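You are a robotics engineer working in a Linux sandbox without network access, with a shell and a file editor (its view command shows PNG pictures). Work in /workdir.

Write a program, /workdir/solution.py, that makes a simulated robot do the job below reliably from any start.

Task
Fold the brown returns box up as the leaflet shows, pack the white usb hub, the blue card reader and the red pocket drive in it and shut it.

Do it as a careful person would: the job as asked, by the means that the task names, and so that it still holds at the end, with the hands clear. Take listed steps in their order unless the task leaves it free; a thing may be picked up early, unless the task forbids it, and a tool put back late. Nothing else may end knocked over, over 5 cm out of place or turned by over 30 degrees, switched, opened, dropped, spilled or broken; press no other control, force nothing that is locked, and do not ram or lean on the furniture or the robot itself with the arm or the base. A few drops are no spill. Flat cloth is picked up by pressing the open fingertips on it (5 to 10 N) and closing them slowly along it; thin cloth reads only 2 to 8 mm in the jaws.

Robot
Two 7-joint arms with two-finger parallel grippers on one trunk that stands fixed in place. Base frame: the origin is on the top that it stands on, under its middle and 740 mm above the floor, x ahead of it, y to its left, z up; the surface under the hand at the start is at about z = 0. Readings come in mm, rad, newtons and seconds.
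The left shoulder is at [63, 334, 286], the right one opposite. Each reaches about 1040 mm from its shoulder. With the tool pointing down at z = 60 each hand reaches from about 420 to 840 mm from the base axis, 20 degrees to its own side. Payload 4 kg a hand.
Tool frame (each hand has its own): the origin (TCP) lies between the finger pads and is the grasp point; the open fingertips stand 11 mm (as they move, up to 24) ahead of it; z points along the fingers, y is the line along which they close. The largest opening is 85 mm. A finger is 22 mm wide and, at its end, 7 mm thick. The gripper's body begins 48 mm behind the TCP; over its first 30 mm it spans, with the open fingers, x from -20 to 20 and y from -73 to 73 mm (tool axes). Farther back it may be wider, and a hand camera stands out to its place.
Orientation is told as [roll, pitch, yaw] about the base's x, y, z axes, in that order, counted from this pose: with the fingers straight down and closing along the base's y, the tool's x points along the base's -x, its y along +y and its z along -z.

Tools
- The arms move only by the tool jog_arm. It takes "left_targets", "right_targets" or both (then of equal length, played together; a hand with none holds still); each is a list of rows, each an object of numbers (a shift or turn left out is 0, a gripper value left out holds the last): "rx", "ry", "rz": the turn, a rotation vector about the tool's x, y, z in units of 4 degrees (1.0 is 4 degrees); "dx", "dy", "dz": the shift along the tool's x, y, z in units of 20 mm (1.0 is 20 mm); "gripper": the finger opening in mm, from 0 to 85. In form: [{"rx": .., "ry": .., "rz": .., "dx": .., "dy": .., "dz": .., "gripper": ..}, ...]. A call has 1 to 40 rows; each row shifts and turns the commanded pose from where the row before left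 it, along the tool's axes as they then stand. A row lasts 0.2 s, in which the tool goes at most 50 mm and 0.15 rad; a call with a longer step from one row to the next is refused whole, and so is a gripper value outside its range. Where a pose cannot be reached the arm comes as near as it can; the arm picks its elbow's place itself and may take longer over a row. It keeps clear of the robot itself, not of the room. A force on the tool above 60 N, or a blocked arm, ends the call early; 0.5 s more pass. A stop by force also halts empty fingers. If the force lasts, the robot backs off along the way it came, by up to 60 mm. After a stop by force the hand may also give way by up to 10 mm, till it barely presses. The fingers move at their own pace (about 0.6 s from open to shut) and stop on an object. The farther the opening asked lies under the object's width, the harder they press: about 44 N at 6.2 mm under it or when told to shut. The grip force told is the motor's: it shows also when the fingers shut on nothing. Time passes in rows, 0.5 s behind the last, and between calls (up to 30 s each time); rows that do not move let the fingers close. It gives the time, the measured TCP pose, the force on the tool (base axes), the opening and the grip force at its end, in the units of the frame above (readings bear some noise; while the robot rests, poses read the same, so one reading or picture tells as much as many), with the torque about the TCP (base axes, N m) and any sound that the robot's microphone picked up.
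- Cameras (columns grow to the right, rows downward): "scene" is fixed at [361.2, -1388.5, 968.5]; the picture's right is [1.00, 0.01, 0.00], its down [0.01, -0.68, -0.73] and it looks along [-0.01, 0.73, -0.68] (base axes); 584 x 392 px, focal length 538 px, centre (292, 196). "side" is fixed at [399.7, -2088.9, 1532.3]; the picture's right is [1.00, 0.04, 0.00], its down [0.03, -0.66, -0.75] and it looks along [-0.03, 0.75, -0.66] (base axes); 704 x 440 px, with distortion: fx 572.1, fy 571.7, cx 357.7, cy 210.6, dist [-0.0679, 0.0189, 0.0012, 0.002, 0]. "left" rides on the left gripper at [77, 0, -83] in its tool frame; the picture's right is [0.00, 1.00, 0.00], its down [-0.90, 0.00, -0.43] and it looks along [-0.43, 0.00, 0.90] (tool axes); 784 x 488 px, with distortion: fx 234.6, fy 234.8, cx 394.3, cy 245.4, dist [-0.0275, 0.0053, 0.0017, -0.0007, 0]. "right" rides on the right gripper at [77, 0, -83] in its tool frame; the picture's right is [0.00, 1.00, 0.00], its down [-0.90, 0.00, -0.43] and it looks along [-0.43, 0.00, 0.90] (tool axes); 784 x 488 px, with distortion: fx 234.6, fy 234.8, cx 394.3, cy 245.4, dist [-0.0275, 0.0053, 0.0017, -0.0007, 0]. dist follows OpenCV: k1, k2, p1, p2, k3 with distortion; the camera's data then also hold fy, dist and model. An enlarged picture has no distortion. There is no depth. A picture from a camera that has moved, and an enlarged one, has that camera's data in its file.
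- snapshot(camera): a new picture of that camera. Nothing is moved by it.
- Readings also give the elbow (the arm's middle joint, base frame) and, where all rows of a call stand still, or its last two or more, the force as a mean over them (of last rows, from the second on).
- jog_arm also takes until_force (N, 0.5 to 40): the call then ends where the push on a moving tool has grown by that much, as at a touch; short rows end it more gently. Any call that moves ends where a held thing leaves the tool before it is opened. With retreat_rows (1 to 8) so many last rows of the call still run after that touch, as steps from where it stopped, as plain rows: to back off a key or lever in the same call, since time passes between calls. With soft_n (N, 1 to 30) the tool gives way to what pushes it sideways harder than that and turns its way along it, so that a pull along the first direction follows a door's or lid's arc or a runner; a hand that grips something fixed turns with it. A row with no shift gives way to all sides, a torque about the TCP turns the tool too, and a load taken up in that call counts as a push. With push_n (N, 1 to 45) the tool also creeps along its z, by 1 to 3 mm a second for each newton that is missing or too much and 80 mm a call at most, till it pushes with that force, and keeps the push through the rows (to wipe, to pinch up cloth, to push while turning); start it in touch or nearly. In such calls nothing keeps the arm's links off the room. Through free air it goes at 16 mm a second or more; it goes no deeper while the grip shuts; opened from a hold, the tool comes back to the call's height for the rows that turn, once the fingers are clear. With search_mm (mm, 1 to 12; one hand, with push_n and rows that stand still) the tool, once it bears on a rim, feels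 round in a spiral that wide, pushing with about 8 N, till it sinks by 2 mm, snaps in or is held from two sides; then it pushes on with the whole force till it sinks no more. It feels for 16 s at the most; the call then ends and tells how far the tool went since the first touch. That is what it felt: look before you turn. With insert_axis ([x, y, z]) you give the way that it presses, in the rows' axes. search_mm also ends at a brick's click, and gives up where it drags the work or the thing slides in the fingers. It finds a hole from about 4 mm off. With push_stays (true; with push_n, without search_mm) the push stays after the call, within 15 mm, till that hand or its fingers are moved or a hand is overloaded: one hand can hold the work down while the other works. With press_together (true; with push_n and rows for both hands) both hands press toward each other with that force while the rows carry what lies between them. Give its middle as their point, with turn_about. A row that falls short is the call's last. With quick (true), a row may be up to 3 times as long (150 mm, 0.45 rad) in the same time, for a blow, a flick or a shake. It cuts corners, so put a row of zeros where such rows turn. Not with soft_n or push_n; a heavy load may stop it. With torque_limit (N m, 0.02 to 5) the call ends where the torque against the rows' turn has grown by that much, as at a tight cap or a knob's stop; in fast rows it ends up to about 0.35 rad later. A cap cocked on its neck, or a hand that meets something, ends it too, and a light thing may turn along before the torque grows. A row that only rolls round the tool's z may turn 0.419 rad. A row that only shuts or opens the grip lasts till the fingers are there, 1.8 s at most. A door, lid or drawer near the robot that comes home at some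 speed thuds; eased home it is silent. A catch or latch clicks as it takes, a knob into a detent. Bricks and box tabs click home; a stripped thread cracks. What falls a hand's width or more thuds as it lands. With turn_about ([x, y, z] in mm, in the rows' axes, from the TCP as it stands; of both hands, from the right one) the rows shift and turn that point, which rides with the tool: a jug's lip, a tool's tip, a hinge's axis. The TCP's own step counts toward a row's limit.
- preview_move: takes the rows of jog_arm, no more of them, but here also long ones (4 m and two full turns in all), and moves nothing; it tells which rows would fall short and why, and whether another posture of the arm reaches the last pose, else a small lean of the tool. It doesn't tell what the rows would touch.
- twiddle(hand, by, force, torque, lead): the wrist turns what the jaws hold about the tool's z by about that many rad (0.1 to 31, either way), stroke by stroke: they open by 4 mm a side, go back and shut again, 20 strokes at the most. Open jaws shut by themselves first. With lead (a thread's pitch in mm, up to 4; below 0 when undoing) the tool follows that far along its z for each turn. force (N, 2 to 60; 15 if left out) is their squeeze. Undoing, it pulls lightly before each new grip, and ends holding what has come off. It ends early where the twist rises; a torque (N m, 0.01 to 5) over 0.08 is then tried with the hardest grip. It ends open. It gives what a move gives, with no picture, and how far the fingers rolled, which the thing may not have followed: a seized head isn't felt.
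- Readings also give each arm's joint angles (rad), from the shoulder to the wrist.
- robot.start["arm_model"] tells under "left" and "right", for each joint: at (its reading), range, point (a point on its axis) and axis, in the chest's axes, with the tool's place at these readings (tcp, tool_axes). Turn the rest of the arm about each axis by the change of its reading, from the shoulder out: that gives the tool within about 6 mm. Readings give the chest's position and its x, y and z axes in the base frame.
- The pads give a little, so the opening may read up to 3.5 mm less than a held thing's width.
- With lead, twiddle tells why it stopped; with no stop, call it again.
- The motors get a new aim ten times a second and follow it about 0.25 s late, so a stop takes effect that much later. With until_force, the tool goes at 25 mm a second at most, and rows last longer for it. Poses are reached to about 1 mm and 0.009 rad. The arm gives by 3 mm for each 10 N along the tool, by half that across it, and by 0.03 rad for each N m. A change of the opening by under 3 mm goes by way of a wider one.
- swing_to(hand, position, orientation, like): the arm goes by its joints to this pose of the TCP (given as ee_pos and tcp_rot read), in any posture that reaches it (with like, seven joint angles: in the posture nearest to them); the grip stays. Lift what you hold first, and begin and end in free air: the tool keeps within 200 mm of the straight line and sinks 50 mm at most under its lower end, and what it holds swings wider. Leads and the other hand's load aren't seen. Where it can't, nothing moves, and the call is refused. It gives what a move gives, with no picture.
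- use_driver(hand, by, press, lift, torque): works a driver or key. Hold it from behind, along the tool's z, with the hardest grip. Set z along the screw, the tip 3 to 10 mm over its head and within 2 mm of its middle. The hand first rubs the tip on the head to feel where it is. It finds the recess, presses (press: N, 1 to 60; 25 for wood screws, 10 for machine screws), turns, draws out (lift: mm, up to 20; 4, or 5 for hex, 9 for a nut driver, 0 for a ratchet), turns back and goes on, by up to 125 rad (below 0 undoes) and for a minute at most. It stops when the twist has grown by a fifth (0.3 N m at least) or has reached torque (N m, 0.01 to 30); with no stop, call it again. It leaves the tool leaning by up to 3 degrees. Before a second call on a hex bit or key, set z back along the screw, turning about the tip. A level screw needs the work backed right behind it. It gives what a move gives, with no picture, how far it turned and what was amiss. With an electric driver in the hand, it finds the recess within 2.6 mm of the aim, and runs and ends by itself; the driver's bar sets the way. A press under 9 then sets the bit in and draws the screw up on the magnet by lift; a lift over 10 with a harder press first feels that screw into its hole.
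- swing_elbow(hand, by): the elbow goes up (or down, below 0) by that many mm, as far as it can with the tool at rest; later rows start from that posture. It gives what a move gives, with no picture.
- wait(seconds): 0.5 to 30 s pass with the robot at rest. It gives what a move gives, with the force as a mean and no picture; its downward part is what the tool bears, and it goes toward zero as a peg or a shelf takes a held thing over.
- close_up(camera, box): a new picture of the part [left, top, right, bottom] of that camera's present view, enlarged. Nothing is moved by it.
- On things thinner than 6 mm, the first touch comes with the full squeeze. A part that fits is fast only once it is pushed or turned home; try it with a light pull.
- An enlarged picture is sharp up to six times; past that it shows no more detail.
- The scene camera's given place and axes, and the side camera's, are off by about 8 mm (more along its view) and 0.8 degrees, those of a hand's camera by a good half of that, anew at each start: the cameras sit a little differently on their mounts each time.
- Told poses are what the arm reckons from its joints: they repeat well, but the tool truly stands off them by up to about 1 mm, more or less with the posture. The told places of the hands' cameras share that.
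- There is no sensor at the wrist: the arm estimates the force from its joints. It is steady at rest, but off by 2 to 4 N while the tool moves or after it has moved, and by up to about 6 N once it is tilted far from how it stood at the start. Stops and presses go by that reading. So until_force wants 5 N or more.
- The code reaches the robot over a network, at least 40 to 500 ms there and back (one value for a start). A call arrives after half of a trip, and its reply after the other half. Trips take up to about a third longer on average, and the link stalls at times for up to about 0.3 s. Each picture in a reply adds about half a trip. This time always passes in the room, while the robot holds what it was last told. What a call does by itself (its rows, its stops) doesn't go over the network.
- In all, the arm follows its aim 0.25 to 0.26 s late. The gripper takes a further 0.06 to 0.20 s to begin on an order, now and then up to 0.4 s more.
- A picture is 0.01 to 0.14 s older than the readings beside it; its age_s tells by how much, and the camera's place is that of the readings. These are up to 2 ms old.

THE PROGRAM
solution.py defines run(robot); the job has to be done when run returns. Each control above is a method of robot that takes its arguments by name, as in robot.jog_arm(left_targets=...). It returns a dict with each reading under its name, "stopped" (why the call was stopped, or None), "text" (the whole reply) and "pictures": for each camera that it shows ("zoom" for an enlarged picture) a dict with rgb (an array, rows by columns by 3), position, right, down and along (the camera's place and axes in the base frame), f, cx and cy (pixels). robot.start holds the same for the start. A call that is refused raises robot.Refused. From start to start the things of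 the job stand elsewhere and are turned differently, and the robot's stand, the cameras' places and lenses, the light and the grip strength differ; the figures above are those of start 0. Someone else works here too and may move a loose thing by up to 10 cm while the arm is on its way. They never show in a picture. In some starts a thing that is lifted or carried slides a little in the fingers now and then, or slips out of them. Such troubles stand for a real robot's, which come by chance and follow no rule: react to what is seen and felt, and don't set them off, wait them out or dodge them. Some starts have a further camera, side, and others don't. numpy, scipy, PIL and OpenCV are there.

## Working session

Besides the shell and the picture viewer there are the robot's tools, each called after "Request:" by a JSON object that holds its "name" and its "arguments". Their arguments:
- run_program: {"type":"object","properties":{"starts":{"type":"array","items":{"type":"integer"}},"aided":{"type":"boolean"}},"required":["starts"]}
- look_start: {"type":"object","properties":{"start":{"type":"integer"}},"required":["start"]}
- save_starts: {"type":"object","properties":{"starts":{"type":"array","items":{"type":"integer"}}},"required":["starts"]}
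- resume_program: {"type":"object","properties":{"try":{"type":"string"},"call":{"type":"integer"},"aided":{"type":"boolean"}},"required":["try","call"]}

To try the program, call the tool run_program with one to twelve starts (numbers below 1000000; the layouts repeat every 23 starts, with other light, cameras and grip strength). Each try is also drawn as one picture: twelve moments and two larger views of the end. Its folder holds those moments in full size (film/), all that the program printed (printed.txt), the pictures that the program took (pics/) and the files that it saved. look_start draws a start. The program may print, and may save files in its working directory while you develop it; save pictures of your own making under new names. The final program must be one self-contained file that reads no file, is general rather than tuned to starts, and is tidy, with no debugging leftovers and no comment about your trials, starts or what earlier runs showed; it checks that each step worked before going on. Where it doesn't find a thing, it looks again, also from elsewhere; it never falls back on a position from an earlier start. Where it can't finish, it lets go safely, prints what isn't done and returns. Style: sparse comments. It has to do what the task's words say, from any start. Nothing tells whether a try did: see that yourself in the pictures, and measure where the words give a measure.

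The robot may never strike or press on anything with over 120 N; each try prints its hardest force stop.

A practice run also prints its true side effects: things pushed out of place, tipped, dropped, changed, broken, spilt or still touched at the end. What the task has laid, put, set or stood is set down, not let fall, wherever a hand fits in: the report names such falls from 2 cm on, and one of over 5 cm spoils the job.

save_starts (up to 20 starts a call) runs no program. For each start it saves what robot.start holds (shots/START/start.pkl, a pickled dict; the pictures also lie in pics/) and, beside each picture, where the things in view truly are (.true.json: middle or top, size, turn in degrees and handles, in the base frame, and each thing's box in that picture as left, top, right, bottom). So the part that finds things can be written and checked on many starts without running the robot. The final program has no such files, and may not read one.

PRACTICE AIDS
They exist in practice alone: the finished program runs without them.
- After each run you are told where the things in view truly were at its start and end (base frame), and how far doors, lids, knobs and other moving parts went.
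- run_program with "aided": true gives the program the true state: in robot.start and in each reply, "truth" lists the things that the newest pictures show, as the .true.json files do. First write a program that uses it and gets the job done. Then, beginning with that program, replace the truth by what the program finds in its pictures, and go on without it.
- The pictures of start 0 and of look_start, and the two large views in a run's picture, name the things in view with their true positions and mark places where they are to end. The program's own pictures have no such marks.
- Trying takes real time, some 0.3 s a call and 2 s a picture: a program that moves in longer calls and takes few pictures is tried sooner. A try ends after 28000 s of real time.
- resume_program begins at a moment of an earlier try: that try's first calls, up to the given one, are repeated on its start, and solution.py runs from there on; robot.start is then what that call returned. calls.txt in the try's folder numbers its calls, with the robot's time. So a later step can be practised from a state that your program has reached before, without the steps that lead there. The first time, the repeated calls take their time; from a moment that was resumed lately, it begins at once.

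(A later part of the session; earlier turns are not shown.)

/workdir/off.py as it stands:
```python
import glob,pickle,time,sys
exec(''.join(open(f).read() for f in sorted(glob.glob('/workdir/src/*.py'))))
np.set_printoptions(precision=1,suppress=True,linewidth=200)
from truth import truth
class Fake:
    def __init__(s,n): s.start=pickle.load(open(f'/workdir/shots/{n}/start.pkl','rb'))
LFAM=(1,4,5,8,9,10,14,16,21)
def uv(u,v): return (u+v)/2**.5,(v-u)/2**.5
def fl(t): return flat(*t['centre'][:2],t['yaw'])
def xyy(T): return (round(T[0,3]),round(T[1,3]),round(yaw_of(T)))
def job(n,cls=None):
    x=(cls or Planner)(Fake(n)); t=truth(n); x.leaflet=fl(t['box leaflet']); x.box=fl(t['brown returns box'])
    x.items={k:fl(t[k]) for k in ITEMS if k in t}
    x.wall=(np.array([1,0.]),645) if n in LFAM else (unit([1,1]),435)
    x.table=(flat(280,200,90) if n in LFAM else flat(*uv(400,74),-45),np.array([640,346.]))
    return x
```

```bash
cd /workdir; pkill -f dry.py; ls; wc -l src/*; ls runs | tail -20
```

```text
__pycache__
bak
data.py
dev.py
dry.py
e1.py
geo.py
kin.py
lay.png
lay2.py
m
mk.sh
mont.py
off.py
ops.py
ortho.py
p1.py
p10.py
p2.py
p3.py
p4.py
p5.py
p6.py
p7.py
p8.py
p9.py
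pics
runs
shots
solution.py
src
start0
t.py
t2.py
t3.py
t4.py
truth.py
v
xlib.py
  101 src/a_geom.py
  112 src/b_arm.py
   82 src/c_blank.py
  246 src/d_cell.py
  396 src/e_folds.py
  137 src/f_plan.py
  219 src/g1_view.py
  225 src/g2_eyes.py
  294 src/h_job.py
 1812 total
056_start0
057_start0
058_start0
059_start0
060_start1
060_start12
060_start4
060_start9
062_start230
062_start231
062_start232
062_start233
062_start234
062_start235
062_start236
062_start237
062_start238
062_start239
062_start240
062_start241
```

```bash
cd /workdir; cat src/a_geom* src/b_arm* src/c_blank*
```

```text
import re
from contextlib import suppress
from functools import partial
from itertools import product

import cv2
import numpy as np
from scipy.sparse import coo_matrix
from scipy.sparse.csgraph import dijkstra
from scipy.spatial import cKDTree
from scipy.spatial.transform import Rotation as Rot

HANDS = ('left', 'right')
EX, EY, EZ = np.eye(3)
TOOL_DOWN = np.diag([-1., 1., -1.])


class Failed(Exception):
    pass


def unit(v):
    v = np.asarray(v, float)
    return v / np.linalg.norm(v, axis=-1, keepdims=True)


def rigid(R, p):
    T = np.eye(4)
    T[:3, :3], T[:3, 3] = R, p
    return T


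def shift(x=0., y=0., z=0.):
    return rigid(np.eye(3), (x, y, z))


def turn(axis, deg, about=(0., 0., 0.)):
    R = cv2.Rodrigues(unit(axis) * np.radians(deg))[0]
    return rigid(R, about - R @ np.asarray(about, float))


def flat(x, y, yaw):
    return shift(x, y) @ turn(EZ, yaw)


def raised(T, height):
    return shift(z=height) @ T


def yaw_of(T):
    return np.degrees(np.arctan2(T[1, 0], T[0, 0]))


def apply(T, P):
    return np.asarray(P, float) @ T[:3, :3].T + T[:3, 3]


def inv(T):
    return rigid(T[:3, :3].T, -T[:3, :3].T @ T[:3, 3])


def tool(p, z, x):
    z = unit(z)
    x = unit(np.asarray(x, float) - z * (z @ np.asarray(x, float)))
    return rigid(np.stack([x, np.cross(z, x), z], 1), p)


def apart(A, B):
    return np.linalg.norm(B[:3, 3] - A[:3, 3]), Rot.from_matrix(A[:3, :3].T @ B[:3, :3]).magnitude()


def between(A, B, n):
    spin = Rot.from_matrix(A[:3, :3].T @ B[:3, :3]).as_rotvec()
    return [rigid(A[:3, :3] @ cv2.Rodrigues(spin * t)[0], A[:3, 3] + (B[:3, 3] - A[:3, 3]) * t)
            for t in np.arange(1, n + 1) / n]


def tip(opening):
    """How far the fingertips stand ahead of the TCP."""
    return np.sqrt(57.5 ** 2 - (37 - (85.4 - opening) / 2) ** 2) - 33.3


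def segment_distance(P, a, b):
    a, d = np.asarray(a, float), np.subtract(b, a)
    t = np.clip((P - a) @ d / (d @ d), 0, 1)
    return np.linalg.norm(P - a - t[..., None] * d, axis=-1)


def block_distance(P, frame, low, high):
    local = apply(inv(frame), P)
    return np.linalg.norm(local - np.clip(local, low, high), axis=-1)


def sphere_gap(A, r, B, s):
    """Least gap between each set of balls A (..., k, 3) and the balls B (n, 3)."""
    far = np.sum(A * A, -1)[..., None] + np.sum(B * B, -1) - 2 * A @ B.T
    return (np.sqrt(np.maximum(far, 0)) - r[:, None] - s).min((-1, -2))


def other(hand):
    return HANDS[hand == 'left']


def hand_spheres(opening):
    """Rows of x, y, z, radius in the tool frame."""
    half, ahead = opening / 2, tip(opening)
    balls = [(0, 0, -70, 30), (0, 0, -110, 43), (0, 0, -150, 45), (0, 0, -195, 47), (0, 0, -240, 47),
             (85, 0, -97, 22), (55, 0, -108, 14), (-45, 0, -105, 30), (56, -24, -168, 26), (56, 24, -168, 26)]
    for s in (-1, 1):
        balls += [(0, s * (half + 4), ahead - 13, 12), (0, s * (half + 12), ahead - 40, 19),
                  (0, s * (34 + .22 * opening), -48, 23)]
    return np.array(balls, float)


def placed_spheres(poses, opening):
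    balls = hand_spheres(opening)
    return balls[:, :3] @ poses[..., :3, :3].swapaxes(-1, -2) + poses[..., None, :3, 3], balls[:, 3]


class Arm:
    LINKS = [(1, 3, t, 50) for t in (0, .17, .34, .5, .67, .84, 1)] + \
            [(3, 5, t, 47) for t in (.2, .4, .6, .8, 1)] + [(0, 1, t, 48) for t in (-1.1, -.6, 0, .5)]

    def __init__(self, model, chest):
        self.at = np.array(model['at'])
        self.low, self.high = np.array(model['range']).T
        self.points = np.array(model['point'] + [model['tcp']]) + chest
        self.axes = unit(model['axis'])
        self.tool_axes = Rot.from_matrix(np.array(model['tool_axes']).T).as_matrix()
        self.skew = np.array([np.cross(np.eye(3), a) for a in self.axes])
        self.skew2 = self.skew @ self.skew
        self.base = self.points[0] * (1, 1, 0)

    def forward(self, q):
        d = (q - self.at)[..., None, None]
        E = np.eye(3) + np.sin(d) * self.skew + (1 - np.cos(d)) * self.skew2
        P, A, R = np.empty((len(q), 8, 3)), np.empty((len(q), 7, 3)), np.eye(3)
        P[:, 0] = self.points[0]
        for i in range(7):
            A[:, i] = R @ self.axes[i]
            R = R @ E[:, i]
            P[:, i + 1] = P[:, i] + R @ (self.points[i + 1] - self.points[i])
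        return P, A, R @ self.tool_axes

    def pose(self, q):
        P, _, R = self.forward(q[None])
        return rigid(R[0], P[0, 7])

    def inverse(self, q, T, steps):
        """Least joint motion to the poses T, as the arm's own control does it; the last joint is left free."""
        q, miss, live = q.copy(), np.zeros(len(q)), np.arange(len(q))
        low, high = np.append(self.low[:6] + .08, -99), np.append(self.high[:6] - .08, 99)
        for _ in range(steps):
            P, A, R = self.forward(q[live])
            e = np.hstack([(T[live, :3, 3] - P[:, 7]) / 300,
                           Rot.from_matrix(T[live, :3, :3] @ R.transpose(0, 2, 1)).as_rotvec()])
            miss[live] = np.linalg.norm(e, axis=1)
            go = miss[live] > 3e-3
            live, P, A, e = live[go], P[go], A[go], e[go]
            if not len(live):
                break
            e /= np.maximum(1, miss[live] / .6)[:, None]
            J = np.concatenate([np.cross(A, P[:, 7:] - P[:, :7]) / 300, A], 2)
            dq = J @ np.linalg.solve(J.transpose(0, 2, 1) @ J + 2e-3 * np.eye(6), e[..., None])
            q[live] = np.clip(q[live] + dq[..., 0], low, high)
        return q, miss

    def seed(self, T, swivel):
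        wrist = T[:, :3, 3] - 310 * T[:, :3, 2] - self.base
        sense = self.axes[0, 2]
        q = np.tile([0, .6, 0, 1.4, 0, 1.1, 0], (len(T), 1))
        q[:, 0] = sense * (np.arctan2(wrist[:, 1], wrist[:, 0]) + swivel * .7)
        q[:, 2], q[:, 4] = -sense * swivel, sense * swivel * .5
        for _ in range(2):
            _, A, R = self.forward(q)
            x, want = R[:, :, 0], T[:, :3, 0]
            q[:, 6] += np.arctan2(np.sum(np.cross(x, want) * A[:, 6], 1), np.sum(x * want, 1))
        return q

    def follow(self, paths, swivel=0., start=None):
        """Joint angles along paths (n, steps, 4, 4), and the room that each leaves to the joints' ends."""
        q = self.seed(paths[:, 0], swivel) if start is None else np.tile(start, (len(paths), 1))
        Q, alive = np.zeros(paths.shape[:2] + (7,)), np.ones(len(paths), bool)
        for i in range(paths.shape[1]):
            if alive.any():
                q[alive], miss = self.inverse(q[alive], paths[alive, i], 8 if i else 25)
                alive[alive] = miss < .01
            Q[:, i] = q
        if start is None:
            Q[..., 6] -= np.round((Q[..., 6].max(1) + Q[..., 6].min(1)) / (4 * np.pi))[:, None] * 2 * np.pi
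        room = np.minimum(Q - self.low - (0, 0, 0, .25, 0, 0, 0), self.high - Q).min((1, 2))
        return Q, np.where(alive, room, -9)

    def spheres(self, q, opening):
        """Centres (..., k, 3) and radii (k) of the balls that stand for the hand and the arm."""
        P, _, R = self.forward(q.reshape(-1, 7))
        balls = hand_spheres(opening)
        hand = P[:, 7:] + balls[:, :3] @ R.transpose(0, 2, 1)
        links = np.stack([P[:, a] + t * (P[:, b] - P[:, a]) for a, b, t, _ in self.LINKS], 1)
        centres = np.concatenate([hand, links], 1)
        return centres.reshape(q.shape[:-1] + (-1, 3)), np.append(balls[:, 3], [l[3] for l in self.LINKS])


MAST = [((0, 0, 0), (0, 0, 50), 52), ((-100, 0, 85), (50, 0, 85), 42), ((0, 0, 100), (-130, 0, 700), 30),
        ((-110, -30, 730), (-110, 30, 730), 65)]


def leaflet_distance(P, frame):
    x, y, z = np.moveaxis(apply(inv(frame), P), -1, 0)
    across = np.stack([y, z], -1)
    side = np.minimum(segment_distance(across, (-97, 0), (60, 265)), segment_distance(across, (97, 0), (60, 265)))
    side = np.where((y < 97) & (z < (y + 97) * 1.69), 0, side)
    return np.hypot(np.maximum(np.abs(x) - 210, 0), side)


BOARD = 3.


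def mirrored(points, s):
    return [(s * x, y) for x, y in points]


def symmetric(half):
    return half + mirrored(half[::-1], -1)


def make_panels():
    """name: parent, a point of the crease, the way outward, outline; all in the flat blank."""
    panels = {
        'base': (None, (0, 0), (0, 1), symmetric([(96.5, -81.5), (96.5, 81.5)])),
        'front': ('base', (0, -81.5), (0, -1), symmetric([(96.5, -81.5), (96.5, -134.5)])),
        'rim': ('front', (0, -134.5), (0, -1), symmetric([(96.5, -134.5), (96.5, -141.2)])),
        'inner': ('rim', (0, -141.2), (0, -1), symmetric([(94, -141.2), (91.5, -193.2)])),
        'back': ('base', (0, 81.5), (0, 1), symmetric([(96.5, 81.5), (96.5, 134.6)])),
        'lid': ('back', (0, 134.6), (0, 1), symmetric([(92, 134.6), (92, 287.8)])),
        'flap': ('lid', (0, 287.8), (0, 1), symmetric([(87, 287.8), (76, 331.6)]))}
    for s in (-1, 1):
        panels['side', s] = ('base', (s * 96.5, 0), (s, 0),
                             mirrored([(96.5, -78), (150, -78), (150, 78), (96.5, 78)], s))
        panels['wing', s] = ('lid', (s * 92, 227), (s, 0),
                             mirrored([(92, 141), (100, 143), (110, 150), (119, 160), (128, 175), (137, 192), (137, 265),
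                                       (92, 282.5)], s))
        for e in (-1, 1):
            panels['ear', s, e] = (('side', s), (s * 123, e * 78), (0, e),
                                   mirrored([(100, e * 78), (149, e * 78), (147.7, e * 119), (138.5, e * 138),
                                             (100.3, e * 138)], s))
    return panels


PANELS = make_panels()
FLAT = dict.fromkeys(PANELS, 0.)


def crease_turn(name, deg):
    _, point, out, _ = PANELS[name]
    return turn(np.cross((*out, 0), EZ), deg, (*point, BOARD / 2))


def panel_frame(name, folds):
    """Takes points of the flat blank to where that panel's points are with these folds."""
    if name == 'base':
        return np.eye(4)
    return panel_frame(PANELS[name][0], folds) @ crease_turn(name, folds.get(name, 0.))


def panel_gap(C, r, names, box, folds, fingers=False):
    """Least gap between a hand's balls (..., k, 3) and the panels; the fingers count only if asked for."""
    counted = r > (0 if fingers else 20)
    gap = np.full(C.shape[:-2], 99.)
    for name in names:
        outline = np.array(PANELS[name][3])
        distance = block_distance(C[..., counted, :], box @ panel_frame(name, folds),
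                                  np.append(outline.min(0), 0), np.append(outline.max(0), BOARD))
        gap = np.minimum(gap, (distance - r[counted]).min(-1) + (-10 if fingers else 15))
    return gap


def outline_points(folds):
    """Points along the edges of all panels."""
    points = []
    for name, (*_, outline) in PANELS.items():
        for a, b in zip(outline, outline[1:] + outline[:1]):
            edge = np.linspace((*a, 0), (*b, 0), 1 + int(np.hypot(*np.subtract(a, b)) / 45), endpoint=False)
            points.append(apply(panel_frame(name, folds), edge))
    return np.concatenate(points)


# length, width, height, and the item's place in the box
ITEMS = {'red pocket drive': (85, 50, 16, (-39, -6)), 'blue card reader': (70, 42, 17, (45, -6)),
         'white usb hub': (95, 32, 18, (0, 50))}


def footprint(name):
    length, width, *_ = ITEMS[name]
    return np.array([(x * length, y * width, 0) for x in (-.5, -.25, 0, .25, .5) for y in (-.5, 0, .5)])
```

```bash
cd /workdir; cat src/d_cell*
```

```text
SAFE = 25
NOWHERE = np.zeros((0, 3))


class Cell:
    """The robot, with what is known of the room around it."""

    def __init__(self, robot):
        self.robot = robot
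        self.state = dict(robot.start)
        self.arms = {h: Arm(robot.start['arm_model'][h], robot.start['chest position']) for h in HANDS}
        self.aim = {h: self.pose(h) for h in HANDS}
        self.asked = dict.fromkeys(HANDS, 85)
        self.table = self.wall = self.leaflet = self.box = None
        self.folds, self.items = dict(FLAT), {}
        self.clicks = 0
        self.shunned = []

    def note(self, reply):
        self.state.update(reply)
        self.clicks += reply['text'].count('click')
        return reply

    def pose(self, hand):
        R = Rot.from_euler('xyz', self.state[hand + '_tcp_rot']).as_matrix() @ TOOL_DOWN
        return rigid(R, self.state[hand + '_ee_pos'])

    def joints(self, hand):
        return np.array(self.state[hand + '_joint angles'])

    def force(self, hand):
        return np.array(self.state[hand + '_ft_force'])

    def opening(self, hand):
        return self.state[hand + '_opening']

    def rows(self, hand, way):
        rows = []
        for a, b in zip([self.aim[hand]] + way, way):
            d = inv(a) @ b
            values = [*d[:3, 3] / 20, *np.degrees(Rot.from_matrix(d[:3, :3]).as_rotvec()) / 4]
            rows.append(dict(zip(('dx', 'dy', 'dz', 'rx', 'ry', 'rz'), map(float, values))))
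        return rows

    def attempt(self, hand, way, opening=None, pace=(30, .12), holding=False, **options):
        """Takes the hand through the poses; tells why it stopped early, if it did."""
        way, steps, grips = list(way), [], []
        for i, (a, b) in enumerate(zip([self.aim[hand]] + way, way)):
            length, angle = apart(a, b)
            part = between(a, b, max(1, int(np.ceil(max(length / pace[0], angle / pace[1])))))
            steps += part
            grips += [None if opening is None else float(np.resize(opening, len(way))[i])] * len(part)
        while steps:
            rows = self.rows(hand, steps[:40])
            for row, grip in zip(rows, grips):
                if grip is not None and grip != self.asked[hand] or grip is not None and row is rows[0]:
                    row['gripper'] = self.asked[hand] = grip
            reply = self.note(self.robot.jog_arm(**{hand + '_targets': rows}, **options))
            stopped = reply['stopped'] or ('out of reach' if 'out of reach' in reply['text'] else None)
            self.aim[hand] = self.pose(hand) if stopped or 'push_n' in options else steps[len(rows) - 1]
            if stopped and (holding or 'left the tool' not in stopped):
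                return stopped
            if stopped:
                done = max(0, int(re.search(r'row (\d+)', stopped + ' row 2').group(1)) - 1)
                return self.attempt(hand, steps[done:], None if opening is None else grips[done:], pace, **options)
            steps, grips = steps[40:], grips[40:]

    def move(self, hand, way, *args, **options):
        stopped = self.attempt(hand, way, *args, **options)
        if stopped:
            raise Failed('the %s hand was stopped: %s' % (hand, stopped[:80]))

    def grip(self, hand, opening):
        if opening != self.asked[hand]:
            self.move(hand, [self.aim[hand]], opening)
        return self.opening(hand)

    def wait(self, seconds):
        self.note(self.robot.wait(seconds=float(seconds)))

    def touch(self, hand, T, beyond=6):
        """Comes down onto what lies under the pose; tells how much higher than expected it is."""
        self.move(hand, [raised(T, 25), raised(T, 5)])
        if not self.attempt(hand, [raised(T, -beyond)], pace=(1.5, .1), until_force=5):
            raise Failed('nothing felt under the %s hand' % hand)
        return self.pose(hand)[2, 3] - T[2, 3]

    def press(self, hand, force, stays=True):
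        down = self.aim[hand][:3, :3].T @ -EZ
        return self.attempt(hand, [self.aim[hand]] * 8, push_n=force, push_stays=stays, insert_axis=down.tolist())

    def leave(self, hand, height=45):
        T = raised(self.pose(hand), height)
        self.move(hand, [T, T @ shift(z=-55)])

    def swing(self, hand, T, q):
        turned = Rot.from_matrix(T[:3, :3] @ TOOL_DOWN).as_euler('xyz')
        try:
            reply = self.note(self.robot.swing_to(hand=hand, position=T[:3, 3].tolist(), orientation=turned.tolist(),
                                                  like=q.tolist()))
        except self.robot.Refused:
            return self.move(hand, [*map(self.arms[hand].pose, np.linspace(self.joints(hand), q, 9)[1:-1]), T])
        self.aim[hand] = self.pose(hand) if reply['stopped'] else T
        if reply['stopped']:
            raise Failed('the %s arm was stopped on its way' % hand)

    def table_gap(self, P):
        frame, half = self.table
        return (half - np.abs(apply(inv(frame), P)[..., :2])).min(-1)

    def room_gap(self, hand, C, r):
        """Least gap between an arm's balls and the table, what may stand beyond it, the wall, the leaflet and the
        robot's own stand."""
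        C, r = C[..., :-4, :], r[:-4]
        own, second = self.arms[hand].base, self.arms[other(hand)].base
        gaps = [segment_distance(C, a, b) - r - size for a, b, size in MAST + [(second, second + 290 * EZ, 57)]]
        gaps += [segment_distance(C[..., :16, :], own, own + 290 * EZ) - r[:16] - 60, (C[..., 2] - r + 15)[..., r > 20]]
        if self.leaflet is not None:
            gaps += [leaflet_distance(C, self.leaflet) - r, self.wall[1] - C[..., :2] @ self.wall[0] - r,
                     np.maximum(self.table_gap(C) + 250, C[..., 2] - 260) - r]
        return np.min([gap.min(-1) for gap in gaps], 0)

    def mutual(self, hand, Q, opening, other_q=None, other_opening=None):
        if other_q is None:
            other_q, other_opening = self.joints(other(hand)), self.opening(other(hand))
        return sphere_gap(*self.arms[hand].spheres(Q, opening), *self.arms[other(hand)].spheres(other_q, other_opening))

    def free_space(self, hand, Q):
        """Least gap between the arm at the joint angles Q and everything else."""
        C, r = self.arms[hand].spheres(Q, self.opening(hand))
        gaps = [self.room_gap(hand, C, r), self.mutual(hand, Q, self.opening(hand)) - 8, (C[..., :16, 2] - r[:16]).min(-1) - 25]
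        if self.box is not None:
            gaps.append(panel_gap(C[..., :16, :], r[:16], PANELS, self.box, self.folds, fingers=True))
        return np.min(gaps, 0)

    def rate(self, hand, ways, opening, panels=(), swivels=(0, -.6, .6)):
        """Joint angles and margin in mm for each way, once for each place of the elbow."""
        paths = np.concatenate([ways] * len(swivels))
        Q, room = self.arms[hand].follow(paths, np.repeat(swivels, len(ways)))
        margin = np.minimum(room * 150, 35)
        good = margin > 0
        if good.any():
            C, r = self.arms[hand].spheres(Q[good], opening)
            gap = np.minimum(self.room_gap(hand, C, r), panel_gap(C[..., :16, :], r[:16], panels, self.box, self.folds))
            margin[good] = np.minimum(margin[good], gap.min(1))
        margin -= np.repeat(np.abs(swivels), len(ways)) * 3
        for q in (q for whose, q in self.shunned if whose == hand):
            margin = np.where(np.abs(Q[:, 0] - q)[:, :6].max(1) < .4, np.minimum(margin, 3.5), margin)
        return Q, margin

    def can_swing(self, hand, a, b):
        """Whether the way by the joints from a to b is free, or at least nowhere tighter than at its ends."""
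        length = np.abs(b - a)[:6].max() + np.abs(b - a)[6] / 4
        t = np.linspace(0, 1, 4 + int(length / .07))
        Q = a + (b - a) * t[:, None]
        tcp = self.arms[hand].forward(Q)[0][:, 7]
        if tcp[:, 2].min() < min(tcp[0, 2], tcp[-1, 2]) - 35 or segment_distance(tcp, tcp[0], tcp[-1] + 1e-3).max() > 150:
            return False
        gap = self.free_space(hand, Q)
        needed = np.minimum(SAFE, np.minimum(gap[0] + 40 * length * t, gap[-1] + 40 * length * (1 - t)))
        return bool((gap > needed - 3).all())

    def route(self, hand, a, b):
        """Postures between a and b, from two trees that grow toward each other; None if none are found."""
        if self.can_swing(hand, a, b):
            return []
        arm, rng = self.arms[hand], np.random.default_rng(1)
        trees, needed = [[[a]], [[b]]], np.clip(self.free_space(hand, np.array([a, b])).min() - 12, 15, SAFE + 10)
        for i in range(900):
            mine, theirs = trees[i % 2], trees[1 - i % 2]
            branch = mine[rng.integers(len(mine)) * (rng.random() < .7)]
            q = branch[-1] + ((b, a)[i % 2] - branch[-1]) * rng.uniform(0, .7, 7) * rng.integers(2)
            q = q + rng.normal(0, rng.uniform(0, .1 + i / 2500), 7)
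            aside = shift(*rng.normal(0, 25 + i / 10, 2), 200 * rng.random() ** 1.5)
            Q, room = arm.follow((aside @ arm.pose(q))[None, None], start=q)
            q = Q[0, 0]
            if room[0] < .08 or self.free_space(hand, Q[0])[0] < needed or not self.can_swing(hand, branch[-1], q):
                continue
            mine.append(branch + [q])
            for rest in sorted(theirs, key=lambda r: np.abs(r[-1] - q).max() + len(r) / 3)[:3]:
                if self.can_swing(hand, q, rest[-1]):
                    way = (mine[-1] + rest[::-1])[::-1 if i % 2 else 1]
                    for k in range(len(way) - 2, 0, -1):
                        if self.can_swing(hand, way[k - 1], way[k + 1]):
                            del way[k]
                    return way[1:-1]

    def travel(self, hand, T, q, alone=False):
        """Goes to the pose T in the posture q by a free way, for which the other arm may have to draw back."""
        vias = self.route(hand, self.joints(hand), q)
        if vias is None and not alone:
            self.make_way(other(hand), np.linspace(self.joints(hand), q, 8), 150, alone=True)
            vias = self.route(hand, self.joints(hand), q)
        if vias is None or self.mutual(hand, q, self.opening(hand)) < 5:
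            self.shunned.append((hand, q))
            raise Failed('no free way for the %s hand' % hand)
        for via in vias:
            self.swing(hand, self.arms[hand].pose(via), via)
        self.swing(hand, T, q)

    def make_way(self, hand, postures, wanted=50, points=NOWHERE, alone=False):
        """Takes the hand to a near place that is clear of these postures of the other arm, and of these points."""
        arm, now = self.arms[hand], self.joints(hand)
        D, s = self.arms[other(hand)].spheres(np.array(postures), 85)
        D, s = np.vstack([D.reshape(-1, 3), points]), np.append(np.tile(s, len(postures)), np.zeros(len(points)))
        if sphere_gap(*arm.spheres(now, 85), D, s) > wanted * .6:
            return
        Q = np.array([(now[0] + swing, lean, 0, bend, 0, min(np.pi - lean - bend, 1.8), now[6])
                      for swing in np.arange(-3, 3.1, .25) for lean in (-.4, -.1, .2, .5) for bend in (1, 1.35, 1.7, 2.05)])
        gap = np.minimum(sphere_gap(*arm.spheres(Q, 85), D, s), wanted)
        safe = np.minimum(self.free_space(hand, Q), 200 * np.minimum(Q - arm.low, arm.high - Q)[:, 0])
        merit = np.where(safe > 15, gap + np.minimum(safe, 60) - 12 * np.abs(Q - now).max(1), -1e3)
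        order = np.argsort(-merit)
        if merit.max() < -999:
            raise Failed('the %s hand cannot make way' % hand)
        best = next((i for i in order[merit[order] > merit.max() - (60 if alone else 20)][:60]
                     if self.can_swing(hand, now, Q[i])), order[0])
        self.travel(hand, arm.pose(Q[best]), Q[best], alone)

    def travel_both(self, goals):
        first = max(HANDS, key=lambda h: self.mutual(h, goals[h][1], self.opening(h)))
        self.make_way(other(first), [goals[first][1]], 30)
        self.travel(first, *goals[first])
        self.travel(other(first), *goals[other(first)])
        if apart(self.aim[first], goals[first][0])[0] > 1:
            self.travel(first, *goals[first], alone=True)

    def choose(self, ways, opening, panels=(), costs=0., hands=HANDS):
        """The best of the ways for one hand: its merit, the hand, the way's number and the joint angles along it."""
        best = None
        for hand in hands:
            Q, margin = self.rate(hand, ways, opening, panels)
            merit = margin - 2 * np.abs(Q[:, 0] - self.joints(hand)).max(1) - np.resize(costs, len(Q))
            merit -= np.clip(30 - self.mutual(hand, Q[:, 0], opening), 0, 60) / 5
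            i = np.argmax(np.where(margin > 3, merit, -np.inf))
            if margin[i] > 3 and (best is None or merit[i] > best[0]):
                best = merit[i], hand, i % len(ways), Q[i]
        return best

    def begin(self, hand, T, Q, opening, points=NOWHERE):
        """Clears the way Q of the other arm and goes to its first pose T."""
        self.make_way(other(hand), Q, points=points)
        self.grip(hand, opening)
        self.travel(hand, T, Q[0])
```

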